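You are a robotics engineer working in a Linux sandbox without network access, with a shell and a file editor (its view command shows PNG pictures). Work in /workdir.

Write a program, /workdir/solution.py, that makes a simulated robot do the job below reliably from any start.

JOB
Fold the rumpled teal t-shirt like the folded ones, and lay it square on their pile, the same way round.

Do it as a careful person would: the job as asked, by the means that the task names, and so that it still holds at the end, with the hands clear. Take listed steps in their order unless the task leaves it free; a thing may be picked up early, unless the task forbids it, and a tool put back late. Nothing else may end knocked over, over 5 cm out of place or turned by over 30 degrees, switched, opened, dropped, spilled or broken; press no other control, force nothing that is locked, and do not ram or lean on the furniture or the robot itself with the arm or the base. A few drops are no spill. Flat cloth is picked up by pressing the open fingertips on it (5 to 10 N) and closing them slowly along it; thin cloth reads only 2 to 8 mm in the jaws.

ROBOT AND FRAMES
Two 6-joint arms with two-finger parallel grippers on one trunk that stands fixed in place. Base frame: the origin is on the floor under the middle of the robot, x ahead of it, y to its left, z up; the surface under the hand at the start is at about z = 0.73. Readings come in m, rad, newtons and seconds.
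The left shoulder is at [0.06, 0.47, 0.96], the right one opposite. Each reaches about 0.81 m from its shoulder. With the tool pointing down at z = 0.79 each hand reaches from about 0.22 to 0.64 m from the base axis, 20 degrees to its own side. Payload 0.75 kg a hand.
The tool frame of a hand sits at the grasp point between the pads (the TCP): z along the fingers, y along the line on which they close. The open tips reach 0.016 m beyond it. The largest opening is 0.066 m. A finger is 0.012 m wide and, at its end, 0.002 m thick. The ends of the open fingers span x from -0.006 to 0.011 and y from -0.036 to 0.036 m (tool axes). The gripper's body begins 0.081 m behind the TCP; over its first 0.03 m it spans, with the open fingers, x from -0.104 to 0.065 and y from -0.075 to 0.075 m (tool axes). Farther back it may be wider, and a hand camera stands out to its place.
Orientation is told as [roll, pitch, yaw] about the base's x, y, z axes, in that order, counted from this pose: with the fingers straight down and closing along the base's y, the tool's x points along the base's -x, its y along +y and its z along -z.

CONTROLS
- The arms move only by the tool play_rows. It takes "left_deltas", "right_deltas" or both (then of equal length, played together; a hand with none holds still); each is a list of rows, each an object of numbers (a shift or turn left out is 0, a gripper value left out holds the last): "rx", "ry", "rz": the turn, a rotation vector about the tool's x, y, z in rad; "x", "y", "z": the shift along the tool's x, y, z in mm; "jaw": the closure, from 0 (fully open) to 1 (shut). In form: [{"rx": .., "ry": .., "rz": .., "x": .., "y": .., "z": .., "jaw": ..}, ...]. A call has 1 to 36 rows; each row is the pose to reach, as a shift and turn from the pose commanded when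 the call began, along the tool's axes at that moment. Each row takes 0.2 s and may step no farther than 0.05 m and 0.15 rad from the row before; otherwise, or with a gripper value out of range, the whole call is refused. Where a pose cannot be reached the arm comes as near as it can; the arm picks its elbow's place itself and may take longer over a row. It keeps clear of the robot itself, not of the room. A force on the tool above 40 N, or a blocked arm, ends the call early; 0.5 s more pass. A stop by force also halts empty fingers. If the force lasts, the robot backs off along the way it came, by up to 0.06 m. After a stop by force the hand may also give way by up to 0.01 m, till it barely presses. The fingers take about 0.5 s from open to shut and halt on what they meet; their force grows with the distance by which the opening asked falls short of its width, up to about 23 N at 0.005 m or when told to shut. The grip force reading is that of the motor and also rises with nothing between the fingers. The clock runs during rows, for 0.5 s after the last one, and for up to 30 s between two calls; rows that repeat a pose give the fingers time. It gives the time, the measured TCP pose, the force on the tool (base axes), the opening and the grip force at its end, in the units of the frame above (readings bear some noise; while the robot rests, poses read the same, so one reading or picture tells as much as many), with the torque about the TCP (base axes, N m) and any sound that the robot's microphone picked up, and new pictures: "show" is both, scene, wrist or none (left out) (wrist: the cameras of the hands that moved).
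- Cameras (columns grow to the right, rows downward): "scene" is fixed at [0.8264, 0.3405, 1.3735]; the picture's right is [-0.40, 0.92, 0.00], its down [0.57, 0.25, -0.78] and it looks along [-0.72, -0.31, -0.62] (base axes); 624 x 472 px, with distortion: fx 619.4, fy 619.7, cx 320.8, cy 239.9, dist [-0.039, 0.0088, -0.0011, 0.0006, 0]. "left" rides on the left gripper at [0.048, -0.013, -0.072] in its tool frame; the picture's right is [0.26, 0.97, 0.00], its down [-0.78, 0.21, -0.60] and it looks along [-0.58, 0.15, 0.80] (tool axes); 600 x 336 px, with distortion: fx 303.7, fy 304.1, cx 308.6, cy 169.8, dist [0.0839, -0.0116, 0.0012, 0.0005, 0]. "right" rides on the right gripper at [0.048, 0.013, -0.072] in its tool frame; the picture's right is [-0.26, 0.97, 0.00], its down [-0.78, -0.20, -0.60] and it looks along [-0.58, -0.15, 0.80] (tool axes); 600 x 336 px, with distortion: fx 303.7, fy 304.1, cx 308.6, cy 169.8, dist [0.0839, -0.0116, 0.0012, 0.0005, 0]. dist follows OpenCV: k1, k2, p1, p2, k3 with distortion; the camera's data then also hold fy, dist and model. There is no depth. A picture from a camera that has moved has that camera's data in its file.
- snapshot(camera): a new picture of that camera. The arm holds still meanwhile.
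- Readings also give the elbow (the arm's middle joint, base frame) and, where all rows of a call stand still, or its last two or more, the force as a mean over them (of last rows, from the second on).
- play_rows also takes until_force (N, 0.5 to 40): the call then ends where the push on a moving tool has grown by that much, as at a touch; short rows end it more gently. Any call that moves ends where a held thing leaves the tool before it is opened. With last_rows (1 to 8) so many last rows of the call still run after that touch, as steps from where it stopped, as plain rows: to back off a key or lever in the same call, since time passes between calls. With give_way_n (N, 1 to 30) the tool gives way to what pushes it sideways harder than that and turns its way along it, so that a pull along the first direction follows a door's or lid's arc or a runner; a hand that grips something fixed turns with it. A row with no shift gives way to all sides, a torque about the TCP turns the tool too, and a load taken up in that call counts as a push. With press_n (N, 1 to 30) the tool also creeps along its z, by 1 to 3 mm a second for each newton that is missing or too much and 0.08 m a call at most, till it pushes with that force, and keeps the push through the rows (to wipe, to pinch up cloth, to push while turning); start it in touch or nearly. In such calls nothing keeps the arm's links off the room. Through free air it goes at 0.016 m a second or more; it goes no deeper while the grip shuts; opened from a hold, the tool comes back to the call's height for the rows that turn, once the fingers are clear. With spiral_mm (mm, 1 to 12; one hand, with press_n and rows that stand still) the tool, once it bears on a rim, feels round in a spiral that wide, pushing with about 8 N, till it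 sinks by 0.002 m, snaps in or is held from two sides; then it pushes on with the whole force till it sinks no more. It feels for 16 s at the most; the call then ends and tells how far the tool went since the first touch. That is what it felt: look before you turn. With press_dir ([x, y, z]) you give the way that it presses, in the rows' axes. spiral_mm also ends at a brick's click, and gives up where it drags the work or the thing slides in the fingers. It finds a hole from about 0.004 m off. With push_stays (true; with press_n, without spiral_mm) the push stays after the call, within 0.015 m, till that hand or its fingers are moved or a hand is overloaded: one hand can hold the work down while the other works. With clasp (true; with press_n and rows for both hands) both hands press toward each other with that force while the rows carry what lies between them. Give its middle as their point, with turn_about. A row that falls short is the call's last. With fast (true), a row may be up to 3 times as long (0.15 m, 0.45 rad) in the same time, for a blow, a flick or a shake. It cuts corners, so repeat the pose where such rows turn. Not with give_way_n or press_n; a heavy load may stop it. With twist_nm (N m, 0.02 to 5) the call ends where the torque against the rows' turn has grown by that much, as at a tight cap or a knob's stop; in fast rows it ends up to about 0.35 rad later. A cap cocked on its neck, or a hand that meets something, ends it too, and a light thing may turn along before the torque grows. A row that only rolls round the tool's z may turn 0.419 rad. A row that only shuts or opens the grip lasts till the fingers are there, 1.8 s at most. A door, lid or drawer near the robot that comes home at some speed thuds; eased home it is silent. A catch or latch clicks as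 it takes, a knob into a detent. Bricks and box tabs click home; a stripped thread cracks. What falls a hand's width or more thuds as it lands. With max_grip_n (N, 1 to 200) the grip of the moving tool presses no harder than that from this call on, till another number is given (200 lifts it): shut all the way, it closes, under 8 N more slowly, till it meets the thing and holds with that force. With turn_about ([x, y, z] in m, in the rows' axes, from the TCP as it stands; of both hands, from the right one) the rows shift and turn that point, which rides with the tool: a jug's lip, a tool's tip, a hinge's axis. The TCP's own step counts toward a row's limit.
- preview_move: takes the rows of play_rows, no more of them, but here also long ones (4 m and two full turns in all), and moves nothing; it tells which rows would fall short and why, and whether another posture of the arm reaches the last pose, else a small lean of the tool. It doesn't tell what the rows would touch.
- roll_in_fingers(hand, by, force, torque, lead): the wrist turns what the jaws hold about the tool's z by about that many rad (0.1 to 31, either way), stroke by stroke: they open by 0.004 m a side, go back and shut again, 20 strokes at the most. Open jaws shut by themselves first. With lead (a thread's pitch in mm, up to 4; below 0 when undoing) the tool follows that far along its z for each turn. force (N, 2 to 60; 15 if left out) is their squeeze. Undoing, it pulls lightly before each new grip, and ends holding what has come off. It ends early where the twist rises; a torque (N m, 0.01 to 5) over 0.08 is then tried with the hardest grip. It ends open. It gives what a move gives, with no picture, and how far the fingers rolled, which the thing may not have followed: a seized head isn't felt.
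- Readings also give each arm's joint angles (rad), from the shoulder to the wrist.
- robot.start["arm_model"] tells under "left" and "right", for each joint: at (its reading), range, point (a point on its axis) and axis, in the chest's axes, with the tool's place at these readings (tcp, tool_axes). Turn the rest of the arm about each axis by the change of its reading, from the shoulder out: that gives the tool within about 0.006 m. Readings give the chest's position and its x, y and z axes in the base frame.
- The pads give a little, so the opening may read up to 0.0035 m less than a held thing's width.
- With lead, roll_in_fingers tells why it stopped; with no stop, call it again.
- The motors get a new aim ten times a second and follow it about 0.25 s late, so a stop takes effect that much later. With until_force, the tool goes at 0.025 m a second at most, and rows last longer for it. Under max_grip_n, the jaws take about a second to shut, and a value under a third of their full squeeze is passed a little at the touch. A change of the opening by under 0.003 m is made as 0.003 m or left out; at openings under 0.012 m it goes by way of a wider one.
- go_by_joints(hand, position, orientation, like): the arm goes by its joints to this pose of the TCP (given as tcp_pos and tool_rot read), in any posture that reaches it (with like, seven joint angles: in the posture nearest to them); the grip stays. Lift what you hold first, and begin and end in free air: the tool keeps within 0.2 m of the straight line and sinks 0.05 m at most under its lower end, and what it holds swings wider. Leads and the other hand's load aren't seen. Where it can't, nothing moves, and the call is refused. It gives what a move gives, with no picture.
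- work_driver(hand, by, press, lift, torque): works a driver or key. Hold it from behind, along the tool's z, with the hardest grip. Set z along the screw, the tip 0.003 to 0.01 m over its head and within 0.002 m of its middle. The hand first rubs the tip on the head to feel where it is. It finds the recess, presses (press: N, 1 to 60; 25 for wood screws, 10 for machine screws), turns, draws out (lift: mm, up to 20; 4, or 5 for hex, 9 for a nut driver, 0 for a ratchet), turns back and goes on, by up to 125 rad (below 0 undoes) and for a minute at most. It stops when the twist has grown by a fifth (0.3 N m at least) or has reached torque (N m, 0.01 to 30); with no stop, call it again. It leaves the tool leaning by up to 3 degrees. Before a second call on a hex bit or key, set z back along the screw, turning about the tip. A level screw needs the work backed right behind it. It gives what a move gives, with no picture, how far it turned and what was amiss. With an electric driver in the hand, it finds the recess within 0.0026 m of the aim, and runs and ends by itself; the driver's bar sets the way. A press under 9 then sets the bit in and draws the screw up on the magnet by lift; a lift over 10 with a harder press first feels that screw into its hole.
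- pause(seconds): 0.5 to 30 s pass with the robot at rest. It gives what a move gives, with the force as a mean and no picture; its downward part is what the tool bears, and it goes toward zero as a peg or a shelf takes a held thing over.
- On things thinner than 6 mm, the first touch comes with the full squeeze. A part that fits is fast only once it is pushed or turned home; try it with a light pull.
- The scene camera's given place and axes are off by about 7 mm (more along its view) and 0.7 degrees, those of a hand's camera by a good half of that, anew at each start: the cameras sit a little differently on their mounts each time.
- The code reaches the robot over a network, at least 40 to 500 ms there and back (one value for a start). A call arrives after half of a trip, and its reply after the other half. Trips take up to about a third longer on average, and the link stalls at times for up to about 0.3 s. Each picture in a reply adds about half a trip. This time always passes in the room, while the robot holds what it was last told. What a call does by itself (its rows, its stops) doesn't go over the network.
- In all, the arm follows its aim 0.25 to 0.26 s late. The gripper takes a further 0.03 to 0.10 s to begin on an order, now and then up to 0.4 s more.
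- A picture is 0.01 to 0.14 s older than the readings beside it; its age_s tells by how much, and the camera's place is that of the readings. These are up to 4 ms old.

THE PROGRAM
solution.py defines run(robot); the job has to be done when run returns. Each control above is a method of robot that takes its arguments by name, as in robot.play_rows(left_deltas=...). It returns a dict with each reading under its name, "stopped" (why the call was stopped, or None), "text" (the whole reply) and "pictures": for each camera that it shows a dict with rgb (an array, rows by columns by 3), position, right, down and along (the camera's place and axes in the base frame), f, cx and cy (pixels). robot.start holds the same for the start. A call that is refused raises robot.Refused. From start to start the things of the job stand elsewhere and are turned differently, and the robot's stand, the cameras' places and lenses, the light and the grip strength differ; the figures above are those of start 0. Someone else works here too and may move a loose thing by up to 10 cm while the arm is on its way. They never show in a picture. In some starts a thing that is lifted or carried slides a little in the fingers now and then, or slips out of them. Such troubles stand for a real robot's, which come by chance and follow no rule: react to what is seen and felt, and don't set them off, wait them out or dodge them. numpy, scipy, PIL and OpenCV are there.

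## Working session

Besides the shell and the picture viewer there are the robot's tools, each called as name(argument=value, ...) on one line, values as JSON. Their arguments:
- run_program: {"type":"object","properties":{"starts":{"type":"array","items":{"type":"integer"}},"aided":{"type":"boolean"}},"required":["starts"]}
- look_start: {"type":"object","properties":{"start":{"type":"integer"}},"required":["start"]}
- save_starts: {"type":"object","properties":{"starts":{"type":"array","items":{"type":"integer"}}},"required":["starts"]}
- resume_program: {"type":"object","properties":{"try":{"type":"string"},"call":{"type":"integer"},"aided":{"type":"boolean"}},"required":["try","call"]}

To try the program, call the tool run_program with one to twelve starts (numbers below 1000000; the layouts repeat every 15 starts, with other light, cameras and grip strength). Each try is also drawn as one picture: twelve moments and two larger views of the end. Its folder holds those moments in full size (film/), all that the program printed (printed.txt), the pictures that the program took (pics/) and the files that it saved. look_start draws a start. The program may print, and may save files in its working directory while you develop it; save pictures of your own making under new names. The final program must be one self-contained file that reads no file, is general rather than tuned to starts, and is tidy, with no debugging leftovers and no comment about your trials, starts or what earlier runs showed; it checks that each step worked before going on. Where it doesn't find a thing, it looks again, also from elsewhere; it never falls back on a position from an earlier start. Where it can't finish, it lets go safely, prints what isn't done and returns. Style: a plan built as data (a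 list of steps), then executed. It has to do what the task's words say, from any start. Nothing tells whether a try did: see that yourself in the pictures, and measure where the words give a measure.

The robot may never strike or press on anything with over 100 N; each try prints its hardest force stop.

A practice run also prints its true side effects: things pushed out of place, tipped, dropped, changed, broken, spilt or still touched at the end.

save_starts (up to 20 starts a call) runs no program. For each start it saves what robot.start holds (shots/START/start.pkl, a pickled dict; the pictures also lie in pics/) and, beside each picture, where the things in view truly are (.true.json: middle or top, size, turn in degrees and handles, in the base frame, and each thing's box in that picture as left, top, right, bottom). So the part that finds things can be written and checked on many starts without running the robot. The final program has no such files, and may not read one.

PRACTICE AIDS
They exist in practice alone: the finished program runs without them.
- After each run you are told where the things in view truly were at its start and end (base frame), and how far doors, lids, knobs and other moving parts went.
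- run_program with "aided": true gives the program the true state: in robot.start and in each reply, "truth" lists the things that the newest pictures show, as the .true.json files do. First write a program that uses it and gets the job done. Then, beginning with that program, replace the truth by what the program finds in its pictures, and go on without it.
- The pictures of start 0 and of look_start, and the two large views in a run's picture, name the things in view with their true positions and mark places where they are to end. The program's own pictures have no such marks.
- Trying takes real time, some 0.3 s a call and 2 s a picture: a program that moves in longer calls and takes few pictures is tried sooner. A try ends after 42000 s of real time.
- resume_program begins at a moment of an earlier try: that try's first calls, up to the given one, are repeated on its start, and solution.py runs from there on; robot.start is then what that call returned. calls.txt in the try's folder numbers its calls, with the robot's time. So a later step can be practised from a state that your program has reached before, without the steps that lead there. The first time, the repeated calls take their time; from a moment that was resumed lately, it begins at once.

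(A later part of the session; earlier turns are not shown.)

```bash
cd /workdir; sed -n 1,420p src/p5_job.py
```

```text
# ---------------------------------------------------------------- the job

def mirrored(*points):
    return np.r_[points, np.conj(points)]


STRING = Drape(0.0, [(0.5, 0.53), (0.36, 0.39), (0.04, 0.06), (0.0, 0.025)],
               mirrored(0.02j, 0.25 + 0.07j, 0.48 + 0.03j))
SHAKE = Drape(0.44, [(0.34, 0.33), (0.29, 0.22), (0.0, 0.025)], mirrored(0.22j, 0.27 + 0.17j))
FLATTEN = Drape(0.29, [(0.16, 0.48), (0.36, 0.47), (0.36, 0.47), (0.33, 0.35), (0.04, 0.05), (0.0, 0.02)],
                mirrored(-0.025 + 0.16j, 0.33 + 0.19j, 0.44 + 0.1j))
# The rows for each leg of FLATTEN: it swings the shirt out beyond the hands' reach before it is drawn flat.
FLING = (2, 2, 1, 9, 2)
HALVE = Drape(None, [(0.24, 0.255), (0.03, 0.05), (0.0, 0.025)],
              mirrored(-0.025 + 0.11j, 0.135j, 0.1 + 0.145j, 0.2 + 0.11j))
HALF_OUTLINE = mirrored(-0.02, -0.02 + 0.08j, -0.02 + 0.16j, 0.06 + 0.195j, 0.12 + 0.22j,
                        0.15 + 0.18j, 0.18 + 0.14j, 0.215 + 0.06j, 0.21)
STACK = Drape(None, [(0.28, 0.295), (0.14, 0.15), (0.04, 0.05), (0.0, 0.022)], None, 0.25)
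TUCK = Drape(None, [(0.108, 0.155), (0.108, 0.155), (0.04, 0.05), (0.0, 0.022)], None, 0.06)

# How cloth is pinched: the opening, how far below the surface the fingertips are sent, and the least
# that the jaws read when they hold enough layers.
Grip = namedtuple("Grip", "opening depth thickness")
TIP_GRIP, HEM_GRIP = Grip(0.04, -0.001, 0.001), Grip(0.035, 0.004, 0.001)
SIDE_GRIP, STACK_GRIP, TUCK_GRIP = Grip(0.042, 0.006, 0.0024), Grip(0.054, 0.008, 0.0042), Grip(0.043, 0.005, 0.0024)
FOLD_GRIP = Grip(0.054, -0.005, 0.0048)

# Counted outward from the pile's side: the line at which the first side is taken, with the shirt in the middle, and
# where it is let go; the same for the second side, which is taken where it lies. The first fold rolls inward then.
STACK_TAKE, STACK_LEAVE, TUCK_TAKE, TUCK_LEAVE = -0.022, 0.001, -0.043, -0.013
# How far from its ends the halved shirt is taken, the span that results, and how much shorter the side folds make it.
END_INSET, FOLD_SPAN, SHRINKAGE = 0.022, 0.162, 0.01
# The folds draw the shirt's collar in and bulge at its other end, so it is set down this far toward the
# pile's collar and turned by this angle.
STACK_AHEAD, STACK_SKEW = 0.014, 0.03
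# The rounded edges of a shirt on the pile make it look this much smaller all round.
ROUNDING = 0.006
# The least area that the shirt covers when it is spread out, and when it lies in a single layer.
SPREAD_AREA, FLAT_AREA = 0.055, 0.095
# The most that is allowed for errors of sight when the folded shirt is judged.
SLACK = 0.01
HEM_INSET, FOLD_STRETCH, LONGEST_SPAN, MOST_EFFORT = 0.001, 0.009, 0.5, 45
# A hand that presses down slides away from its shoulder by this share of the way that it is held back.
SPLAY = 0.6
TAUT_FORCE, SLIDE_EFFORT, MOST_SLIDES = 14, 10, 12
# How far the pile may be turned while the shirt is folded onto it.
SLANTS = np.radians(np.arange(-60, 76, 15))


def shifted(poses, shift):
    return {arm: Pose(pose.position + shift, pose.axes) for arm, pose in poses.items()}


def parted(poses, shift):
    """The left hand shifted this way and the right hand the other."""
    return {arm: Pose(pose.position + at(arm.side * shift, 0.0), pose.axes) for arm, pose in poses.items()}


def slipped(arms):
    return "the shirt slipped out" if any(arm.width < 0.0008 for arm in arms) else None


def crush(clearance):
    """Grows from 0 as cloth lies closer to the board than this."""
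    return excess((0.024 - clearance) / 0.007) + excess((0.052 - clearance) / 0.035)


def ring(middle, radius):
    return middle + radius * np.exp(0.25j * np.pi * np.arange(8))


class Job:
    """What the robot knows of the table, and the steps and tests that PLAN is made of."""

    def __init__(self, robot):
        self.body = Body(robot)
        self.arms = self.body.arms
        self.samples = {}
        self.table = self.pile = self.home = self.board = self.board_home = None
        self.cloth = self.hem = self.front = self.half = self.package = None
        self.tops, self.shunned, self.fetched = [], [], []
        self.on_pile = self.tucked = self.patted = self.pile_moved = self.warned = False
        self.loose = self.slack = 0
        self.widest = SHAKE.span

    # -------------------------------------------------------- looking

    def travel(self, poses, opening, show=None):
        """Bring hands to these poses through free air; one that is idle, or might meet the other, rests first."""
        gaps = [gap({arm: by_joints(arm, arm.goal, pose, share) for arm, pose in poses.items()})
                for share in np.linspace(0, 1, 9)]
        close = min(gaps) < min(0.2, gaps[0], gaps[-1])
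        rests = {arm: posture(arm, *OVERVIEWS[-1]) for arm in self.arms if close or arm not in poses}
        rests = {arm: rest for arm, rest in rests.items() if rows_needed(arm.goal, rest) > 0.5}
        stopped = (rests and self.body.move(Way(rests), between=by_joints)
                   or self.body.move(Way(poses, opening), Way(poses), between=by_joints, show=show))
        if stopped:
            raise Setback(stopped)

    def view_from(self, poses):
        self.travel(poses, JAW_SPAN, "wrist")
        views = self.body.views()
        self.samples.update((view.arm, view) for view in views)
        return views

    def views_from(self, postures):
        return [view for numbers in postures
                for view in self.view_from({arm: posture(arm, *numbers) for arm in self.arms})]

    def close_views(self, points, z, count, earlier=()):
        arm, views = min(self.arms, key=lambda arm: abs(flat(arm.shoulder) - points.mean())), list(earlier)
        for _ in range(count):
            views += self.view_from({arm: vantage(self.samples[arm], points, z, views)})
        return views

    def survey(self):
        """Calibrate the arms and find the table and the pile; a second round looks from other places."""
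        views = []
        for offset in (0, (-0.02, 0.03, -0.01, 0.15, 0.05, -0.05)):
            views += self.views_from(np.add(SURVEY, offset))
            for arm in self.arms:
                mask_fingers(arm, views)
            table = find_table(views) if len(calibrate(self.arms, views)) >= 10 else None
            near = None if table is None else spot_pile(views, table)
            if near is not None:
                for arm in self.arms:
                    arm.walls = far_edges(table)
                self.measure_pile(near)
                self.table = table
                return
        raise Setback("the table or the pile cannot be made out")

    def measure_pile(self, near):
        """Find the pile and its board close to a point: by its orange shirt, or by the teal one once that covers it."""
        views, collar = [], self.pile and self.pile.collar
        for radius in (0.14, 0.19, 0.24):
            views = self.close_views(ring(near, radius), TABLE_Z + 0.06, 2 if views else 3, views)
            pile = self.pile_under_shirt(views) if self.on_pile else find_pile(views, near, collar)
            if pile:
                guess = (carried(self.board, self.pile, pile) if self.board
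                         else pile._replace(width=BOARD_WIDTH, length=BOARD_LENGTH))
                board = find_board(views, guess)
                self.pile, self.board = pile, board or guess
                if board:
                    break
        if not pile:
            raise Setback("the pile cannot be made out")
        if not self.on_pile:
            self.tops.append(pile.top)
            self.pile = pile._replace(top=np.median(self.tops))
        if not (self.pile_moved or self.on_pile):
            self.home, self.board_home = self.pile, self.board

    def pile_under_shirt(self, views):
        cloth = Cloth(views, self.table, self.cloth.z)
        package = cloth.folded(self.pile.collar) if cloth.whole else None
        if package is None:
            return None
        pile = carried(self.pile, self.package, package)
        self.cloth, self.package = cloth, package
        return pile

    def look(self):
        """Find the shirt and work out how it lies."""
        if self.table is None:
            self.survey()
        self.hem = self.front = self.half = self.package = None
        if self.on_pile:
            self.look_on_pile()
        if not self.on_pile:
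            self.look_on_table()

    def look_on_pile(self):
        views = []
        for radius in (0.16, 0.21):
            views = self.close_views(ring(self.pile.middle, radius), self.pile.top, 2 if views else 3, views)
            self.cloth = Cloth(views, self.table, self.pile.top + 0.018)
            if self.cloth.whole and self.cloth.emblem is not None:
                break
        board = self.tucked and self.loose and find_board(views, self.board)
        if board and abs(board.middle - self.board.middle) > 0.007:
            self.pile, self.board = carried(self.pile, self.board, board), board
        self.on_pile = self.cloth.area > 0 and (self.cloth.inside(ring(self.pile.middle, 0.06)) > 0).any()
        self.package = self.cloth.folded(self.pile.collar) if self.on_pile else None

    def look_on_table(self):
        views = []
        for postures in (OVERVIEWS, [numbers for numbers in SURVEY if numbers not in OVERVIEWS]):
            views += self.views_from(postures)
            self.cloth = Cloth(views, self.table)
            if self.cloth.whole:
                break
        if self.cloth.area < SPREAD_AREA:
            self.cloth = Cloth(views, self.table, TABLE_Z + 0.02)
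        elif self.cloth.area < FLAT_AREA:
            self.half = Cloth(views, self.table, TABLE_Z + 0.01).front(SHIRT_LENGTH / 2 + 0.01)
        if self.cloth.firm.sum() * CLOTH_GRID.cell ** 2 < 0.004:
            raise Setback("the shirt cannot be found on the table")
        if self.is_spread():
            self.hem, self.front = self.cloth.hem(), self.cloth.front(SHIRT_LENGTH)

    def room(self):
        """How far each cell of ROOM_GRID lies inside the table's edge and clear of the pile and its way home."""
        off_boards = [beyond(board, ROOM_GRID.points) - 0.025 for board in self.lane(self.home) + [self.board]]
        off_walls = [-0.03 - wall.beyond(ROOM_GRID.points) for wall in self.body.left.walls]
        return np.min([self.table] + off_boards + off_walls, 0)

    # -------------------------------------------------------- tests

    @property
    def width(self):
        return self.pile.width + 2 * ROUNDING

    @property
    def length(self):
        return self.pile.length + 2 * ROUNDING

    @property
    def fold_line(self):
        """How far from its middle the shirt's first side is folded."""
        return self.width / 2 + STACK_TAKE

    def is_pile_home(self):
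        return all(abs(now.middle - home.middle) < 0.033 and abs(np.angle(now.collar / home.collar)) < 0.3
                   for now, home in ((self.pile, self.home), (self.board, self.board_home)))

    def is_at_hand(self):
        return not self.on_pile and self.is_pile_home() and self.pinch_effort(*self.cloth.tips(0.024), LOOSE) < 20

    def is_spread(self):
        return not self.on_pile and self.is_pile_home() and self.cloth.area > SPREAD_AREA

    def shows_hem(self):
        return self.hem is not None

    def lies_face_up(self):
        return self.front is not None

    def is_halved(self):
        half = self.half
        return (half is not None and abs(half.length - SHRINKAGE - self.length) < 0.02 and half.bow < 0.012
                and ((half.cloth.outline - half.neck) / half.way).real.max() < 0.018)

    def print_miss(self):
        """How far the print lies from its place on the pile: toward the collar + i * toward the pile's left."""
        return (self.cloth.emblem - self.pile.middle) / self.pile.collar - (self.length / 2 - NECK_TO_PRINT)

    def corner_misses(self):
        """The same for the folded shirt's corners, those of the collar's end first."""
        wanted = self.pile._replace(width=self.width, length=self.length)
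        return (corners_of(self.package) - corners_of(wanted)) / self.pile.collar

    def fault(self):
        """By how much the folded shirt fails the worst of its measures: size, edges, and what sticks out."""
        package, misses = self.package, self.corner_misses()
        return max(abs(package.width - self.width) - 0.021, abs(package.length - self.length) - 0.025,
                   np.abs(misses.imag).max() - 0.026, np.abs(misses.real).max() - 0.029,
                   beyond(package, self.cloth.outline).max() - 0.015)

    def is_on_top(self):
        """Whether the shirt lies on the pile, within reach of both hands, with the print about in its place."""
        return self.on_pile and self.loose and self.cloth.emblem is not None and abs(self.print_miss()) < 0.08

    def is_ready_to_stack(self):
        return self.is_on_top() or (self.is_halved() and self.next_draw() is None)

    def is_half_stacked(self):
        """Whether the shirt lies on the pile with one side folded under and the print still over toward that side."""
        if not self.is_on_top():
            return False
        miss, collar = self.print_miss(), self.pile.collar
        folded = self.cloth.reach(self.cloth.emblem + collar * np.linspace(-0.04, 0.08, 13), -1j * self.loose * collar)
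        return (abs(miss.real) < 0.05 and -self.loose * miss.imag > (0.02 if self.tucked else -0.01)
                and np.abs(folded - self.fold_line).max() < 0.045)

    def is_stacked(self):
        """Whether the shirt lies folded and square on the pile; a slight fault is let be where it is hard to mend."""
        if self.package is None or not self.tucked:
            return False
        fault = self.fault()
        if not self.loose:
            return fault < 1.6 * SLACK
        return (self.is_on_top() and abs(self.print_miss()) < 0.04
                and (fault < self.slack or (fault < SLACK and self.stack_move().effort > MOST_EFFORT / 2)))

    def is_patted(self):
        return self.patted and self.is_stacked()

    def is_done(self):
        return self.is_patted() and self.is_pile_home()

    # -------------------------------------------------------- handling cloth

    def approach(self, poses, opening, height, show=None):
        """Come down to this height above the poses, and note how far off the hands come to rest."""
        self.travel(shifted(poses, 0.14 * UP), opening)
        stopped = self.body.move(Way(shifted(poses, height * UP), rows=4), show=show)
        if stopped or not all([arm.settle() for arm in poses]):
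            raise Setback("the hands cannot get at the shirt")

    def pinch(self, move, grip):
        """Press the open fingertips on the cloth and close them along it; a hand that gets too little goes deeper."""
        if move.effort > MOST_EFFORT:
            raise OutOfReach("the hands cannot do that from here")
        body, spots = self.body, [flat(tip_of(arm, move.holds[0])) for arm in move.poses[0]]
        poses = {arm: Pose(pose.position + 0.008 * abs(pose.axes[2, 0]) * UP, pose.axes)
                 for arm, pose in move.poses[0].items()}
        self.approach(poses, grip.opening, 0.035, "wrist")
        self.warned = not (self.on_pile or self.warned) and self.cloth.has_moved(body.views(), spots)
        if self.warned:
            raise Setback("the shirt seems to have been moved")
        lacking = poses
        for depth in grip.depth + np.array([0.0, 0.004, 0.008]):
            splay = SPLAY * (depth + 0.003)
            down = {arm: Pose(pose.position + at(splay * unit(flat(arm.shoulder - pose.position)), -depth), pose.axes)
                    for arm, pose in lacking.items()}
            stopped = body.move(Way(shifted(lacking, 0.008 * UP), grip.opening),
                                Way(down, rows=2), Way(down), Way(down, 0.0))
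            if stopped or any(arm.width > 0.6 * grip.opening for arm in lacking):
                body.move(Way({arm: arm.goal for arm in lacking}, 0.0))
            lacking = {arm: lacking[arm] for arm in lacking if not grip.thickness <= arm.width < 0.6 * grip.opening}
            if not lacking:
                return
        if not all(0.001 <= arm.width < 0.6 * grip.opening for arm in lacking):
            raise Setback("a pinch came up empty")

    def let_go(self, arms, away=0j):
        """Open the hands where they are, then take them up."""
        poses = {arm: arm.goal for arm in arms}
        if self.body.move(Way(poses, 0.03), Way(shifted(poses, at(away, 0.025)), rows=2),
                          Way(shifted(poses, at(away, 0.14)))):
            self.body.move(Way({arm: Pose(arm.goal.position + 0.1 * UP, arm.goal.axes) for arm in arms}, 0.03))

    def withdraw(self):
        """Open and raise whichever hand is down at the table."""
        low = [arm for arm in self.arms if arm.pose().position[2] < TABLE_Z + 0.13]
        if low:
            self.let_go(low)

    def pull_taut(self, poses, line, most):
        """Part the hands until the cloth between them pulls; returns how far each went."""
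        self.body.move(Way(parted(poses, 0.015 * line), rows=2))
        self.body.move(Way(parted(poses, most * line)), until_force=TAUT_FORCE)
        return line * np.mean([arm.side * (flat(arm.goal.position - poses[arm].position) / line).real for arm in poses])

    def put_back(self, poses):
        """Go back along a lift that was cut short, and let go where it began."""
        reached = np.argmin([sum(rows_needed(arm.goal, pose) for arm, pose in stop.items()) for stop in poses])
        self.body.move(*map(Way, poses[1:reached][::-1]), Way(shifted(poses[0], 0.02 * UP)))
        self.let_go(poses[0])

    def carry(self, move, spread=0.0, fling=None):
        """Lift the pinched cloth, lay it down and let go. While it hangs, it may be spread by up to so much."""
        poses, last = move.poses, move.holds[-1]
        stopped = self.body.move(*map(Way, poses[1:move.hang + 1])) or slipped(poses[0])
        if stopped:
            self.put_back(poses[:move.hang + 1])
            raise Setback(stopped)
        if spread > 0.03:
            gained = self.pull_taut(poses[move.hang], last.line, spread / 2)
            poses = [parted(stop, gained) for stop in poses]
        laying = poses[move.hang + 1:]
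        if fling:
            stopped = self.body.move(*(Way(stop, rows=rows) for stop, rows in zip(laying, fling)), fast=True)
        else:
            stopped = self.body.move(*map(Way, laying))
        if stopped:
            self.body.move(Way(poses[-1]))
        lost = slipped(poses[0])
        self.let_go(poses[0], 0.015 * unit(last.middle - move.holds[-2].middle))
        if lost:
            raise Setback(lost)

    def perform(self, move, grip, **manner):
        self.pinch(move, grip)
        self.carry(move, **manner)

    def pinch_effort(self, first, second, leans=ROUGH):
        return np.min([effort(self.arms, [hold], leans) for hold in pinches(first, second)], 0)

    def takes(self, first, second, leans=FINE):
        """The ways of pinching two points that are not much harder than the easiest."""
        holds = pinches(first, second)
        efforts = [effort(self.arms, [hold], leans) for hold in holds]
        return [hold for hold, own in zip(holds, efforts) if own < min(efforts) + 4]

    # -------------------------------------------------------- steps with the shirt

    def fetch(self):
        """Drag the shirt to where both hands can take it: by one end if it can be, and not twice by the same spot."""
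        if not (self.on_pile or self.is_pile_home()):
            return self.return_pile()
        places = ROOM_GRID.points[::6, ::6][self.room()[::6, ::6] > 0.05]
        tips, floor = ([self.pile.middle] * 2, self.pile.top) if self.on_pile else (self.cloth.tips(0.024), TABLE_Z)
        moves = []
        for arm in self.arms:
            for spot in tips + [self.cloth.nearest(flat(arm.shoulder) + 0.3, 0.025)] * (not self.on_pile):
                other = max(tips, key=lambda tip: abs(tip - spot))
                apart = np.abs(other - places)
                costs = (self.pinch_effort(places, places + unit(other - places) * np.clip(apart, 0.3, SHAKE.span))
                         + excess((0.38 - apart) / 0.03) + 5 * np.abs(places - spot))
                best = np.argmin(costs + excess((np.abs(places - flat(arm.shoulder)) - 0.64) / 0.02))
                holds = [Hold(spot + share * (places[best] - spot), z, unit(places[best] - spot))
                         for share, z in ((0, floor), (0.1, floor + 0.08), (0.5, floor + 0.12), (1, TABLE_Z + 0.025))]
                repeats = sum(abs(spot - old) < 0.02 for old in self.fetched)
                drawback = min(costs[best], 20) + 12 * (spot not in tips) + 12 * repeats
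                moves.append(plan_move([arm], holds[:2], holds[2:], LOOSE)._replace(drawback=drawback))
        move = cheapest(moves)
        self.fetched.append(move.holds[0].middle)
        self.perform(move, TIP_GRIP)

    def string_out(self):
        """Hang the shirt by one end and lay it out in a line, then by the end that hung lowest."""
        def afterwards(place):
            return self.pinch_effort(place(0.02), place(0.46))

        held = self.cloth.middle
        for again in (False, True):
```

```bash
cd /workdir; sed -n 420,740p src/p5_job.py
```

```text
        for again in (False, True):
            if again:
                self.look()
            tip = max(self.cloth.tips(0.018), key=lambda tip: abs(tip - held))
            arm = min(self.arms, key=lambda arm: abs(tip - flat(arm.shoulder)))
            move = cheapest(plan_drape([arm], self.room(), Hold(tip, TABLE_Z, 1j), STRING, trail, afterwards, LOOSE)
                            for trail in (1, -1))
            self.perform(move, TIP_GRIP)
            held = move.holds[-1].middle
        self.widest = LONGEST_SPAN

    def shake(self, first, second, drape, widest):
        """Lift the shirt by two spots, pull it taut and lay it down again."""
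        def afterwards(place):
            return self.pinch_effort(place(0.25 + 0.145j), place(0.25 - 0.145j))

        drape = drape._replace(span=max(abs(first - second), 0.28))
        move = cheapest(plan_drape(self.arms, self.room(), pinch, drape, 1, afterwards, LOOSE)
                        for pinch in self.takes(first, second, LOOSE))
        self.perform(move, TIP_GRIP, spread=widest - drape.span)

    def turn_out(self):
        """Shake the shirt by another pair of corners, and so high that what lies folded under falls out."""
        self.shake(*self.cloth.other_tips(0.024), SHAKE._replace(way=[(0.34, 0.43)] + SHAKE.way), SHAKE.span)

    def shake_out(self):
        self.shake(*self.cloth.tips(0.024), SHAKE, self.widest)

    def lay_flat(self):
        """Lift the shirt by the corners of its hem and lay it down with the print on top."""
        def afterwards(place):
            return self.pinch_effort(place(0.2 + 0.145j), place(0.2 - 0.145j))

        way, emblem = unit(self.hem[-1] - self.hem[0]), self.cloth.emblem
        first, last = self.hem[0] + way * (0.014 + 1j * HEM_INSET), self.hem[-1] + way * (-0.014 + 1j * HEM_INSET)
        face_up = (emblem is not None and ((emblem - first) / way).imag > 0.18
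                   and self.cloth.reach(emblem, 1j * way) > 0.08)
        trail = -1 if face_up else 1
        move = cheapest(plan_drape(self.arms, self.room(), pinch, FLATTEN, trail * np.sign((pinch.line / way).real),
                                   afterwards) for pinch in self.takes(first, last))
        self.perform(move, HEM_GRIP, fling=FLING)

    def halve(self):
        """Lift the shirt across its middle and lay it down on its lower half, clear of the pile's way."""
        def afterwards(place):
            return self.onward(place, *self.stations).min(-1)

        front = self.front
        sides = (front.place(front.length - self.length + 1j * side * (front.half_width(side) - 0.014))
                 for side in (1, -1))
        self.perform(cheapest(plan_drape(self.arms, self.room(), pinch, HALVE._replace(span=pinch.span + FOLD_STRETCH),
                                         np.sign((1j * front.way / pinch.line).real), afterwards)
                              for pinch in self.takes(*sides)), SIDE_GRIP)

    def stack_holds(self, pile, side, hand, span, ahead=0.0):
        """The holds with which a halved shirt, taken by the fold line of one side, is laid on a pile.

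        `hand` is 1 if the left hand has the collar's end, else -1. The shirt is laid so far to that side
        that the other fold line comes to lie where it can be pinched.
        """
        middle = pile.middle + pile.collar * (ahead + 1j * side * (self.width / 2 + STACK_LEAVE))
        line = hand * pile.collar * np.exp(1j * side * STACK_SKEW)
        return drape_holds(STACK._replace(span=span + FOLD_STRETCH), middle, line, side * hand, pile.top)

    def tuck_holds(self, pile, side, hand, span, ahead=0.0):
        """The holds with which the side that hangs over a pile's edge is folded under."""
        middle = pile.middle + pile.collar * (ahead + 1j * side * (self.width / 2 + TUCK_LEAVE))
        return drape_holds(TUCK._replace(span=span + FOLD_STRETCH), middle, hand * pile.collar, side * hand, pile.top)

    def key_holds(self, pile):
        """The first and last holds of both folds onto a pile, for each first side and hand that may be used."""
        return {(side, hand): self.tuck_holds(pile, -side, hand, FOLD_SPAN)[::-3]
                + self.stack_holds(pile, side, hand, FOLD_SPAN)[::3] for side in (1, -1) for hand in (1, -1)}

    def stack_efforts(self, pile):
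        return {key: effort(self.arms, holds, ALOFT, pile) for key, holds in self.key_holds(pile).items()}

    def onward(self, place, goals, costs):
        """How hard it is to draw the pile to each goal and fold a halved shirt onto it there.

        `place` gives the points of one or more such shirts on the table, `costs` are the goals' stack_efforts.
        """
        way, efforts = place(1) - place(0), []
        for (side, hand), cost in costs.items():
            pinch = Hold(place(0.1 + 1j * side * self.fold_line), TABLE_Z, hand * way, FOLD_SPAN)
            efforts.append(np.add.outer(effort(self.arms, [pinch], WRY), cost)
                           + 0.5 * swing_between(np.asarray(pinch.line)[..., None], hand * goals.collar) ** 2)
        outline = np.array([place(point) for point in HALF_OUTLINE])[..., None]
        clearance = reduce(np.minimum, (beyond(board, point) for board in self.lane(goals) for point in outline))
        return np.min(efforts, 0) + crush(clearance) + 12 * slide_length(self.pile, goals, self.rim_side)

    def stack_move(self):
        pile, half, moves = self.pile, self.half, []
        for side in [-self.loose] if self.on_pile else (1, -1):
            if self.on_pile:
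                way, floor = pile.collar, pile.top
                middle = self.cloth.emblem + way * (NECK_TO_PRINT - self.length / 2)
                ends = self.cloth.fold_ends(way, side, END_INSET)
            else:
                way, floor = half.way, TABLE_Z
                middle = half.place(half.length / 2)
                ends = half.cloth.ends(way, side * self.fold_line, END_INSET)
            for hand, pinch in zip((-1, 1), pinches(*ends, floor)):
                ahead = ((pinch.middle - middle) / way).real + STACK_AHEAD
                holds = self.stack_holds(pile, side, hand, pinch.span, ahead)
                move = plan_move(self.arms, lifting(pinch, holds[0], STACK.clear), holds, pile=pile)
                afterwards = effort(self.arms, self.tuck_holds(pile, -side, hand, pinch.span)[::-1], ALOFT, pile)
                moves.append(move._replace(drawback=afterwards + crossing(pinch)))
        return cheapest(moves)

    def stack(self):
        """Lift the halved shirt by one side's fold line and draw it onto the pile, so that this side folds under.

        A shirt that lies badly on the pile is lifted by the same fold again; the other side then falls open.
        """
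        move = self.stack_move()
        self.slack = min(self.slack + self.tucked * SLACK / 3, SLACK)
        self.pinch(move, FOLD_GRIP if self.on_pile else STACK_GRIP)
        self.on_pile, self.tucked, self.patted = True, False, False
        self.loose = -np.sign(((move.holds[-1].middle - self.pile.middle) / self.pile.collar).imag)
        self.carry(move)

    def tuck(self):
        """Lift the side that hangs over the pile's edge by its fold line and lay it down folded under.

        The fingertips keep off the pile's rounded edges, by which they would push its top shirt about.
        """
        pile, side, moves = self.pile, self.loose, []
        emblem = (self.cloth.emblem - pile.middle) / pile.collar
        offset = min(self.width / 2 + 0.003, self.width / 2 + TUCK_TAKE - side * emblem.imag)
        ends = (self.cloth.ends(pile.collar, side * offset, END_INSET) - pile.middle) / pile.collar
        ends = np.clip(ends.real, 0.026 - self.length / 2, self.length / 2 - 0.036) + 1j * ends.imag
        ahead = ends.real.mean() + np.clip(self.length / 2 - NECK_TO_PRINT + 0.004 - emblem.real, -0.015, 0.015)
        for hand, pinch in zip((-1, 1), pinches(*pile.middle + pile.collar * ends, pile.top)):
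            holds = self.tuck_holds(pile, side, hand, pinch.span, ahead)
            moves.append(plan_move(self.arms, lifting(pinch, holds[0], TUCK.clear), holds, pile=pile))
        move = cheapest(moves)
        self.pinch(move, TUCK_GRIP)
        self.tucked = True
        self.carry(move)

    def pat(self):
        """Press down the two corners at which the folds lie thickest, with whichever hand gets there more easily."""
        self.patted, self.slack, z = True, max(self.slack, SLACK / 2), self.pile.top + 0.006
        inner = self.package._replace(width=self.package.width - 0.06, length=self.package.length - 0.05)
        for point in corners_of(inner)[2:]:
            move = cheapest(plan_move([arm], [Hold(point, z, line)], [Hold(point, z + 0.09, line)], LOOSE, self.pile)
                            for arm in self.arms for line in self.pile.collar * np.array([1, 1j]))
            if move.effort < MOST_EFFORT / 2:
                poses = move.poses[0]
                self.approach(poses, 0.02, 0.055)
                self.body.move(Way(poses, rows=5), Way(poses, rows=3))
                self.body.move(Way(shifted(poses, 0.04 * UP), rows=4), Way(shifted(poses, 0.14 * UP)))

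    # -------------------------------------------------------- steps with the pile

    @cached_property
    def rim_side(self):
        """The side of the pile that faces the middle of the table."""
        return np.sign(((ROOM_GRID.points[self.table > 0].mean() - self.home.middle) / self.home.collar).imag)

    @cached_property
    def rim_reach(self):
        return RimReach(self.arms)

    @cached_property
    def stations(self):
        """Places at which both hands can fold a shirt onto the pile, and their stack_efforts: for each way
        that the pile may be turned, those nearest to its home."""
        home, cells = self.home, ROOM_GRID.points[::5, ::5][self.table[::5, ::5] > self.home.length / 2 + 0.01]
        middles, collars = np.meshgrid(cells, home.collar * np.exp(1j * SLANTS))
        goals = home._replace(middle=middles, collar=collars)
        far = np.min([stretch(self.arms, holds) for holds in self.key_holds(goals).values()], 0)
        rows, nearest = np.arange(len(SLANTS))[:, None], np.argsort(excess(far - 4) + np.abs(cells - home.middle))
        goals = some(goals, (nearest[:, :60] + rows * len(cells)).ravel())
        costs = self.stack_efforts(goals._replace(middle=goals.middle + 0.01 * unit(home.middle - goals.middle)))
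        merits = np.min(list(costs.values()), 0) + 150 * np.abs(goals.middle - home.middle)
        best = (np.argsort(merits.reshape(-1, 60))[:, :20] + rows * 60).ravel()
        return some(goals, best), {key: cost[best] for key, cost in costs.items()}

    def lane(self, goal):
        """The places that the board passes as it takes the pile to a goal."""
        board, goal = self.board, carried(self.board, self.pile, goal)
        return [goal._replace(middle=goal.middle + share * (board.middle - goal.middle),
                              collar=goal.collar * (board.collar / goal.collar) ** share)
                for share in (0, 0.2, 0.4, 0.7)]

    def next_slide(self, goal, gain=0.0, cloth=()):
        """The slide that takes the board on toward a goal, keeping it on the table and off these points of cloth,
        and the hand's move for it; None if the board is close enough."""
        def hindrance(boards, points):
            clearance = reduce(np.minimum, (beyond(boards, point) for point in cloth), np.inf)
            extent = np.abs(boards.collar.real) * BOARD_LENGTH + np.abs(boards.collar.imag) * BOARD_WIDTH
            return (excess((brink - ROOM_GRID.sample(self.table, boards.middle)) / 0.01) + crush(clearance)
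                    + excess((STAND_FRONT + 0.055 + extent / 2 - boards.middle.real) / 0.01)
                    + excess((0.02 - ROOM_GRID.sample(self.table, points)) / 0.02).sum(0)
                    + sum(4 * np.exp(-np.abs((points[0] - first) / 0.03) ** 2 - np.abs((points[1] - last) / 0.1) ** 2)
                          for first, last in self.shunned))

        brink, options = min(0.11, ROOM_GRID.sample(self.table, self.board_home.middle)), []
        search = partial(first_slide, self.rim_reach, self.board, goal, gain, self.rim_side, hindrance)
        for slide in islice(iter(search, None), 5):
            options.append((slide, cheapest(poking(arm, slide) for arm in self.arms)))
            if options[-1][1].effort < SLIDE_EFFORT:
                break
            self.shunned.append(slide.points)
        return min(options, key=lambda option: option[1].effort, default=None)

    def next_draw(self):
        """The slide toward the best station for the halved shirt; None if the pile lies about as well already."""
        goals, costs = self.stations
        efforts = self.onward(self.half.place, goals, costs)
        gain = self.onward(self.half.place, self.pile, self.stack_efforts(self.pile)).min() - efforts.min()
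        goal = carried(self.board, self.pile, some(goals, efforts.argmin()))
        return self.next_slide(goal, gain / 2, self.cloth.outline[::8]) if gain > 2 else None

    def next_return(self):
        """The slide toward home; if the shirts have shifted on the board, each makes up for half of that."""
        home, under = self.board_home, carried(self.board, self.pile, self.home)
        goal = home._replace(middle=(home.middle + under.middle) / 2, collar=unit(home.collar + under.collar))
        return self.next_slide(goal, cloth=self.cloth.outline[::8] if self.cloth.area and not self.on_pile else ())

    def slide(self, slide, move):
        """Press a fingertip down and take the board along; a slide that hardly moves it is shunned from then on."""
        body, start, touch, (above, first, last, away) = self.body, self.board, slide.touch, move.poses
        arm, aside = next(iter(first)), at(-0.015 * slide.inwards[0], 0.0)
        self.travel(above, 0.0)
        if (body.move(Way(shifted(first, aside + 0.012 * UP), rows=10), Way(shifted(first, 0.5 * aside + 0.008 * UP)))
                or not arm.settle() or body.move(Way(shifted(first, 0.005 * UP)), Way(first))):
            self.shunned.append(slide.points)
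            raise Setback("the hand cannot get at the board")
        self.pile_moved = True
        body.move(Way(first, rows=8), Way(last, rows=int(abs(slide.points[1] - slide.points[0]) / touch.step) + 1),
                  press_n=touch.force, press_dir=(-arm.command.axes[2]).tolist())
        rest = {arm: arm.pose()}
        away = shifted(rest, away[arm].position - last[arm].position)
        body.move(Way(shifted(away, -0.09 * UP)), Way(shifted(away, 0.03 * UP)), Way(away, rows=2))
        arm.stay()
        self.measure_pile(slide.board.middle)
        if slide_length(start, self.board, self.rim_side) < 0.25 * slide_length(start, slide.board, self.rim_side):
            self.shunned.append(slide.points)

    def move_pile(self, next_slide):
        self.measure_pile(self.pile.middle)
        for slide in islice(iter(next_slide, None), MOST_SLIDES):
            self.slide(*slide)

    def draw_pile(self):
        self.move_pile(self.next_draw)

    def return_pile(self):
        self.loose = 0
        self.move_pile(self.next_return)


# ---------------------------------------------------------------- the plan

# A step is skipped when its result, or that of a later one, shows. After so many tries it gives way to an earlier one.
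Step = namedtuple("Step", "name act done tries")

PLAN = [
    Step("bring the shirt within reach of both hands", Job.fetch, Job.is_at_hand, np.inf),
    Step("string it out if nothing else helped", Job.string_out, Job.is_spread, 3),
    Step("shake it by other corners if the first pair did not help", Job.turn_out, Job.is_at_hand, 2),
    Step("shake it out until its hem shows", Job.shake_out, Job.shows_hem, 1),
    Step("lay it flat and face up", Job.lay_flat, Job.lies_face_up, 3),
    Step("fold it in half", Job.halve, Job.is_halved, 2),
    Step("draw the pile within reach of both hands", Job.draw_pile, Job.is_ready_to_stack, 4),
    Step("lay it on the pile with one side folded under", Job.stack, Job.is_half_stacked, 3),
    Step("fold the other side under", Job.tuck, Job.is_stacked, 3),
    Step("pat it flat", Job.pat, Job.is_patted, np.inf),
    Step("slide the pile back to its place", Job.return_pile, Job.is_done, np.inf),
]
MOST_STEPS, MOST_LOOKS = 40, 3


def execute(job, plan):
    """Look, then take the step after the furthest one whose result shows; returns the steps that are left."""
    left, tries, looks = plan, np.zeros(len(plan)), 0
    for _ in range(MOST_STEPS):
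        number, looks = 0, looks + 1
        if looks > MOST_LOOKS:
            break
        try:
            job.look()
            looks = 0
            ready = [0] + [k + 1 for k, step in enumerate(plan) if step.done(job)]
            left = plan[ready[-1]:]
            if not left:
                break
            number = max((k for k in ready if tries[k] < plan[k].tries), default=0)
            print(plan[number].name)
            plan[number].act(job)
            tries[number] += 1
            tries[number + 1:] = 0
        except (Setback, job.body.robot.Refused) as setback:
            print(f"  setback: {setback}")
            tries[number] += np.inf if isinstance(setback, OutOfReach) else 0.5
            job.withdraw()
    return left


def run(robot):
    job = Job(robot)
    left = execute(job, PLAN)
    try:
        if left and job.pile_moved and not job.is_pile_home():
            job.return_pile()
        job.travel({arm: posture(arm, *OVERVIEWS[-1]) for arm in job.arms}, JAW_SPAN)
    except (Setback, robot.Refused) as setback:
        print(f"  setback: {setback}")
        job.withdraw()
    print("Not done: " + "; ".join(step.name for step in left) if left else "Done: the shirt lies folded on the pile.")
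```

```bash
cd /workdir; cat src/p3_find.py
```

```text
# ---------------------------------------------------------------- finding things

ROOM_GRID = Grid(0.05 - 0.9j, 1.2 + 0.7j, 0.004)
CLOTH_GRID = Grid(0.08 - 0.7j, 1.0 + 0.6j, 0.002)
CLOTH_Z = TABLE_Z + 0.005

# The small t-shirt as it lies flat.
HEM_WIDTH, SHIRT_LENGTH, NECK_TO_PRINT, NECK_DEPTH, SHOULDER_DROP = 0.318, 0.43, 0.146, 0.052, 0.02

# The board under the pile.
BOARD_WIDTH, BOARD_LENGTH, BOARD_Z = 0.21, 0.25, TABLE_Z + 0.008

# A folded shirt, or the board under it: its middle, the direction of its collar, its size and the height of its top.
Folded = namedtuple("Folded", "middle collar width length top")


def some(folded, index):
    """Picks from a Folded that holds many places at once."""
    return folded._replace(middle=np.ravel(folded.middle)[index], collar=np.ravel(folded.collar)[index])


def carried(folded, before, after):
    """Where one thing comes to lie when it moves along with another."""
    slant = after.collar / before.collar
    return folded._replace(middle=after.middle + slant * (folded.middle - before.middle), collar=slant * folded.collar)


def corners_of(folded):
    return folded.middle + folded.collar * (np.array([1, 1, -1, -1]) * folded.length
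                                            + np.array([1j, -1j, -1j, 1j]) * folded.width) / 2


def beyond(folded, points):
    """How far these points lie outside a folded shirt's box."""
    local = (points - folded.middle) / folded.collar
    return np.maximum(np.abs(local.real) - folded.length / 2, np.abs(local.imag) - folded.width / 2)


def mosaic(views, grid, z, *kinds):
    """Blend of the views' layers on a plane, the nearest and steepest counting most; and the views per cell."""
    total, weights, count = 0, 0, 0
    for view in views:
        seen, *layers = view.chart(grid, z, *(getattr(view, kind) for kind in kinds))
        weight = seen * (0.002 / view.footprint(grid.points)) ** 3
        total, weights, count = total + weight * np.array(layers), weights + weight, count + seen
    return (*(total / (weights + 1e-9)), count)


def find_table(views):
    """How far each cell of ROOM_GRID lies inside the table's edge.

    The table is where the views' grain agrees, and the wood of the same colour that adjoins it.
    """
    textures = np.array([grain(view)[0] for view in views])
    pairs = np.abs(textures).sum(0) ** 2 - (textures ** 2).sum(0)
    agreement = blur(textures.sum(0) ** 2 - (textures ** 2).sum(0), 6) / (blur(pairs, 6) + 1)
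    sure = morph(GRAIN_GRID.sample(np.pad(agreement[2:-2, 2:-2], 2), ROOM_GRID.points) > 0.65, cv2.MORPH_OPEN, 6)
    sure = filled(outline_of(morph(sure, cv2.MORPH_ERODE, 3)), ROOM_GRID.shape)
    if sure.sum() * ROOM_GRID.cell ** 2 < 0.06:
        return None
    wood, blueness, count = mosaic(views, ROOM_GRID, TABLE_Z, "wood", "blueness")
    alike = (wood > 0.7) & (count >= 2) & (blueness < np.median(blueness[sure & (wood > 0.7)]) + 0.11)
    _, patches = cv2.connectedComponents(morph(alike | sure, cv2.MORPH_OPEN, 6).astype(np.uint8))
    hull = cv2.convexHull(outline_of(patches == np.bincount(patches[sure]).argmax()))
    box = filled(cv2.boxPoints(cv2.minAreaRect(hull)).round().astype(np.int32)[:, None], ROOM_GRID.shape)
    return ROOM_GRID.depth(filled(hull, ROOM_GRID.shape) | morph(box, cv2.MORPH_OPEN, 28))


def far_edges(table):
    """The edges of the table that face away from the robot."""
    corners = ROOM_GRID.place_of(cv2.boxPoints(cv2.minAreaRect(outline_of(table > 0)))[:, None])
    middles = (corners + np.roll(corners, 1)) / 2
    edges = map(Wall, middles, unit(middles - corners.mean()))
    return [edge for edge in edges if edge.outward.real > 0.3]


def spot_pile(views, table):
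    """Roughly where the pile's top shirt lies."""
    orange, _ = mosaic(views, ROOM_GRID, TABLE_Z + 0.04, "orange")
    contour = outline_of(morph((orange > 0.5) & (table > -0.08), cv2.MORPH_OPEN, 6))
    if contour is None or cv2.contourArea(contour) * ROOM_GRID.cell ** 2 < 0.01:
        return None
    return ROOM_GRID.points[filled(contour, ROOM_GRID.shape)].mean()


def evenly(points):
    """An outline anticlockwise, smoothed, with a point every 2 mm."""
    if np.sum(points.conj() * np.roll(points, -1)).imag < 0:
        points = points[::-1]
    points = sum(np.roll(points, k) for k in (-1, 0, 1)) / 3
    arc = np.r_[0, np.cumsum(np.abs(np.roll(points, -1) - points))]
    return np.interp(np.arange(0, arc[-1], 0.002), arc, np.r_[points, points[:1]])


def fit_rectangle(points):
    """Middle, long direction, width and length of the box that most of an outline follows."""
    ways = np.exp(1j * np.radians(np.arange(0, 180, 0.5)))
    local = points * ways.conj()[:, None]
    local = np.array([local.real, local.imag])
    low, high = (np.percentile(local, share, axis=2) for share in (8, 92))
    size, off = high - low, np.minimum(np.abs(local - low[..., None]), np.abs(local - high[..., None]))
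    best = np.argmin(np.where(size[0] >= size[1], np.minimum(off.min(0) ** 2, 0.008 ** 2).sum(1), np.inf))
    return complex(*(low + high)[:, best] / 2) * ways[best], ways[best], size[1, best], size[0, best]


def find_pile(views, near, collar=None):
    """The pile's top shirt, from views that see it from different sides; `collar` is its rough way, if known."""
    grid = Grid(near - 0.22 - 0.22j, near + 0.22 + 0.22j, 0.002)

    def agreement(z):
        charts = [view.chart(grid, z, view.orange > 0) for view in views]
        count, hits = sum(seen for seen, _ in charts), sum(seen * orange for seen, orange in charts)
        return ((hits > count - 0.5) & (count >= 2)).sum() / (((hits > 0.5) & (count >= 2)).sum() + 1)

    z = max(TABLE_Z + np.arange(0.01, 0.12, 0.002), key=agreement)
    orange, shade, count = mosaic(views, grid, z, "orange", "shade")
    mask = morph(orange > 0.6, cv2.MORPH_OPEN, 2)
    contour = outline_of(mask)
    if contour is None or len(contour) < 200 or (grid.sample(count, grid.place_of(contour)) < 1).mean() > 0.03:
        return None
    outline = evenly(grid.place_of(contour))
    middle, way, width, length = fit_rectangle(outline)
    inside = morph(mask, cv2.MORPH_ERODE, 3)
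    lines = np.abs(blur(shade, 0.8) - blur(shade, 2.5))
    local = (grid.points - middle) / way
    ends = [lines[inside & (np.abs(local.imag) < 0.06) & (np.abs(sign * local.real - length / 2 + 0.035) < 0.03)].mean()
            for sign in (1, -1)]
    if not (0.12 < width < length < 0.3 and (collar or max(ends) > 1.3 * min(ends))):
        return None
    way *= np.sign((way / collar).real if collar else ends[0] - ends[1])
    along = ((outline - middle) / way).real
    return Folded(middle + way * (along.max() - length / 2) / 2, way, width, along.max() + length / 2, z + 0.011)


def find_board(views, guess):
    """The board under a pile, by the edges of its paler wood; None unless a side and an end show.

    Shadows and blurred cloth show edges too, so an edge has to be the clearer the further it lies from the guess.
    """
    grid = Grid(guess.middle - 0.24 - 0.24j, guess.middle + 0.24 + 0.24j, 0.002)
    rises, count = 0, 0
    for view in views:
        cloth = (view.orange > 0) | morph(view.teal, cv2.MORPH_DILATE, 3)
        seen, pale, cloth = view.chart(grid, BOARD_Z, view.shade + view.blueness, cloth)
        bare = morph(seen & (cloth < 0.5), cv2.MORPH_ERODE, 1)
        down, across = np.gradient(blur(pale, 0.8))
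        rises, count = rises + bare * (down + 1j * across) / np.hypot(np.hypot(down, across), 0.04), count + bare
    rises = rises / (count + 0.5)
    corners = corners_of(Folded(0, 1, BOARD_WIDTH, BOARD_LENGTH, BOARD_Z))
    edges, inwards = np.linspace(corners, np.roll(corners, 1), 32)[1:-1], 1j * unit(np.roll(corners, 1) - corners)
    middles = Grid(guess.middle - 0.056 - 0.056j, guess.middle + 0.056 + 0.056j, 0.002).points.ravel()
    fits = []
    for collar in guess.collar * np.exp(1j * np.radians(np.arange(-20, 21))):
        support = (grid.sample(rises, middles[:, None, None] + collar * edges) / (collar * inwards)).real.mean(1)
        merits = support.sum(1) - 20 * np.clip(np.abs(middles - guess.middle) - 0.008, 0, 0.02)
        best = merits.argmax()
        fits.append((merits[best], support[best], Folded(middles[best], collar, BOARD_WIDTH, BOARD_LENGTH, BOARD_Z)))
    _, support, board = max(fits, key=lambda fit: fit[0])
    return board if min(support[::2].max(), support[1::2].max()) > 0.2 else None


class Cloth:
    """The teal shirt as it lies: its outline, and the print if that shows."""

    def __init__(self, views, table, z=CLOTH_Z):
        grid, self.z = CLOTH_GRID, z
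        teal, yellow, shade, count = mosaic(views, grid, z, "teal", "yellow", "shade")
        body = morph(teal > 0.7, cv2.MORPH_OPEN, 1)
        around = morph(body, cv2.MORPH_CLOSE, 22)
        _, patches = cv2.connectedComponents((yellow > 0.5).astype(np.uint8))
        emblem = (yellow > 0.5) & around & ~np.isin(patches, patches[~morph(around, cv2.MORPH_DILATE, 12)])
        contour = outline_of(morph(body | emblem | (teal + yellow > 0.7) & morph(emblem, cv2.MORPH_DILATE, 2),
                                   cv2.MORPH_CLOSE, 1))
        self.mask = filled(contour, grid.shape)
        self.area = self.mask.sum() * grid.cell ** 2
        self.whole = self.area > 0.008 and (count[morph(self.mask, cv2.MORPH_DILATE, 3)] == 0).sum() < 25
        self.firm = self.mask & (ROOM_GRID.sample(table, grid.points) > 0.012)
        if self.area == 0:
            return
        self.middle = grid.points[self.mask].mean()
        self.depth = grid.depth(self.mask)
        self.outline = evenly(grid.place_of(contour))
        self.plain = plain = morph(self.mask & ~morph(emblem, cv2.MORPH_DILATE, 2), cv2.MORPH_ERODE, 2)
        self.creases = plain * (blur(shade * plain, 3) / (blur(plain, 3) + 1e-3)
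                                - blur(shade * plain, 0.7) / (blur(plain, 0.7) + 1e-3))
        disc = morph(morph(emblem, cv2.MORPH_CLOSE, 13) & (teal < 0.5) & self.mask, cv2.MORPH_OPEN, 8)
        self.emblem = grid.points[disc].mean() if disc.sum() * grid.cell ** 2 > 0.0012 else None

    def inside(self, points):
        return CLOTH_GRID.sample(self.depth, points)

    def has_moved(self, views, spots):
        """Whether these views show bare table around the spots, where the cloth lay."""
        wood, yellow, _ = mosaic(views, CLOTH_GRID, self.z, "wood", "yellow")
        near = np.abs(CLOTH_GRID.points[..., None] - spots).min(-1) < 0.09
        covered = near & (self.depth > 0.01) & self.plain & self.firm
        return morph(covered & (wood > 0.8) & (yellow < 0.2), cv2.MORPH_OPEN, 3).sum() > 80

    def nearest(self, point, depth=0.0):
        """The spot nearest to a point that lies this deep inside the cloth and has the table under it."""
        cells = CLOTH_GRID.points[self.firm & (self.depth > min(depth, self.depth[self.firm].max() / 2))]
        return cells[np.abs(cells - point).argmin()]

    def within(self, tip, inset):
        """The spot at which to pinch a tip of the outline."""
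        cells = CLOTH_GRID.points[self.mask]
        return self.nearest(tip + inset * unit(cells[np.abs(cells - tip) < 0.04].mean() - tip))

    def tips(self, inset):
        """Two spots just inside the ends of the cloth's longest extent."""
        spans = np.abs(self.outline[:, None] - self.outline)
        return [self.within(tip, inset) for tip in self.outline[list(np.unravel_index(spans.argmax(), spans.shape))]]

    def other_tips(self, inset):
        """A spot in the corner that lies furthest from the line through the tips, and one in the tip across from it."""
        tips = self.tips(inset)
        corner = self.outline[np.abs(((self.outline - tips[0]) / unit(tips[1] - tips[0])).imag).argmax()]
        return self.within(corner, inset), max(tips, key=lambda tip: abs(tip - corner))

    def corners(self, span=15):
        """Indices of the outline's outward corners, and the angles it turns by there."""
        line = self.outline
        bend = np.angle((np.roll(line, -span) - line) / (line - np.roll(line, span)))
        peak = np.max([np.roll(bend, k) for k in range(-span // 2, span // 2 + 1)], 0)
        found = np.flatnonzero((bend == peak) & (bend > 0.7))
        return found, bend[found]

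    def hem(self):
        """The stretch of the outline, corner to corner, that is the hem; None if it does not show."""
        line, best = self.outline, (1.0, None)
        corners, _ = self.corners()
        for first in corners:
            for last in corners:
                edge = np.roll(line, -first)[:(last - first) % len(line) + 1]
                chord = edge[-1] - edge[0]
                if not -0.045 < abs(chord) - HEM_WIDTH < 0.03:
                    continue
                way = unit(chord)
                bow = np.abs(((edge - edge[0]) / way).imag).max()
                behind = edge[0] + chord * np.linspace(0.1, 0.9, 17)[:, None] + 1j * way * np.linspace(0.025, 0.12, 8)
                sides = [np.roll(line, -index)[step * 25] - line[index] for index, step in ((first, -1), (last, 1))]
                skew = max(abs(np.angle(side / (1j * way))) for side in sides)
                border = edge[10:-10, None] + 1j * way * np.arange(0.012, 0.03, 0.001)
                stitches = CLOTH_GRID.sample(self.creases, border)
                doubt = (((abs(chord) - HEM_WIDTH) / 0.06) ** 2 + (bow / 0.04) ** 2 + (skew / 0.9) ** 2
                         + 5 * (self.inside(behind) < 0).mean() + 0.5 * (stitches.mean(0).max() < 0.008))
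                if doubt < best[0]:
                    best = (doubt, edge)
        return best[1]

    def reach(self, points, way, limit=0.4):
        """How far the cloth goes on from each of these points in one direction."""
        steps = np.arange(0, limit, 0.001)
        outside = self.inside(np.asarray(points)[..., None] + np.asarray(way)[..., None] * steps) < 0
        return np.where(outside.any(-1), steps[outside.argmax(-1)], limit)

    def ends(self, way, offset, inset):
        """The points just inside the ends of a halved shirt, on a line beside its print, at which it has all layers."""
        start, depth = self.emblem + 1j * way * offset, self.reach(self.emblem, -way)
        below, above = self.reach(start, np.array([-way, way]))
        below = np.clip(below, depth - 0.01, depth + 0.01)
        above = min(above, NECK_TO_PRINT - SHOULDER_DROP, SHIRT_LENGTH + 0.01 - NECK_TO_PRINT - depth - below)
        return start + way * np.array([inset - below, above - inset])

    def fold_ends(self, way, side, inset):
        """Two points just inside the fold on one side of the shirt, near its ends."""
        ends = self.ends(way, side * 0.06, inset + 0.004) - 0.04j * side * way
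        return ends + 1j * side * way * (self.reach(ends + way * np.array([0.01, -0.02]), 1j * side * way) - 0.018)

    def folded(self, collar):
        """The shirt's box where it lies folded, given the rough way of its collar; else None."""
        middle, way, width, length = fit_rectangle(self.outline)
        if length > 0.3 or self.area < 0.8 * width * length:
            return None
        way = max((way * 1j ** k for k in range(4)), key=lambda way: (collar / way).real)
        local = (self.outline - middle) / way
        crest, neck = np.percentile(local.real, 8), local.real[np.abs(local.imag) < 0.07].max()
        right, left = np.percentile(local.imag, (8, 92))
        return Folded(middle + way * complex(crest + neck, right + left) / 2, way, left - right, neck - crest, self.z)

    def neck(self, way):
        """The middle of the neck opening, from the collar's seam that curves roughly this way from the print."""
        rise, aside, tilt, curve = (part.ravel() for part in np.meshgrid(
            np.arange(-0.024, 0.017, 0.002), fan(0.05, 51), fan(0.36, 7), (13, 17, 21)))
        across, axis = fan(0.046, 31)[:, None], way * np.exp(1j * tilt)
        lowest = self.emblem + way * (NECK_TO_PRINT - NECK_DEPTH + rise + 1j * aside)
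        seam = CLOTH_GRID.sample(self.creases, lowest + axis * (curve * across ** 2 + 1j * across)).clip(-0.03, 0.06)
        best = np.argmax(seam.mean(0) - 3 * aside ** 2 - 0.03 * tilt ** 2)
        return lowest[best] + way * self.reach(lowest[best] + 1j * way * fan(0.065, 27), way, 0.075).max()

    def front(self, length):
        """The shirt's frame where it lies face up, spread out and about so long, else None."""
        if self.emblem is None:
            return None
        ways = np.exp(1j * np.radians(np.arange(0, 360, 2.0)))[:, None]
        starts = self.emblem + 1j * ways * fan(0.05, 11)
        above, below = self.reach(starts, ways), self.reach(starts, -ways)
        misfit = (np.abs(above - NECK_TO_PRINT) + np.abs(below - length + NECK_TO_PRINT)).mean(1) + 3 * below.std(1)
        if misfit.min() > 0.08:
            return None
        front = Front(self, self.neck(ways[misfit.argmin(), 0]), ways[misfit.argmin(), 0])
        widths = np.array([front.half_width(side) for side in (1, -1)])
        fits = -0.03 < front.length - length < 0.03 and front.bow < 0.015
        return front if fits and widths.min() > 0.135 and widths.max() < 0.195 and widths.sum() > 0.295 else None


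class Front:
    """A shirt lying face up, whole or halved; in its frame x runs from the lower edge to the neck, y to the left."""

    def __init__(self, cloth, neck, way):
        across = fan(0.1, 21)
        for _ in range(3):
            depths = NECK_TO_PRINT + cloth.reach(neck + way * (1j * across - NECK_TO_PRINT), -way)
            slant, self.length = np.polyfit(across, depths, 1)
            way = way * unit(1 + 1j * slant)
        self.cloth, self.neck, self.way, self.bow = cloth, neck, way, np.abs(depths - self.length).max()

    def place(self, local):
        return self.neck + self.way * (local - self.length)

    def half_width(self, side):
        """How far one side lies from the neck's line, just below the sleeve."""
        rows = self.length - np.linspace(0.185, 0.21, 6)
        return np.median(self.cloth.reach(self.place(np.maximum(rows, 0.02)), side * 1j * self.way))
```

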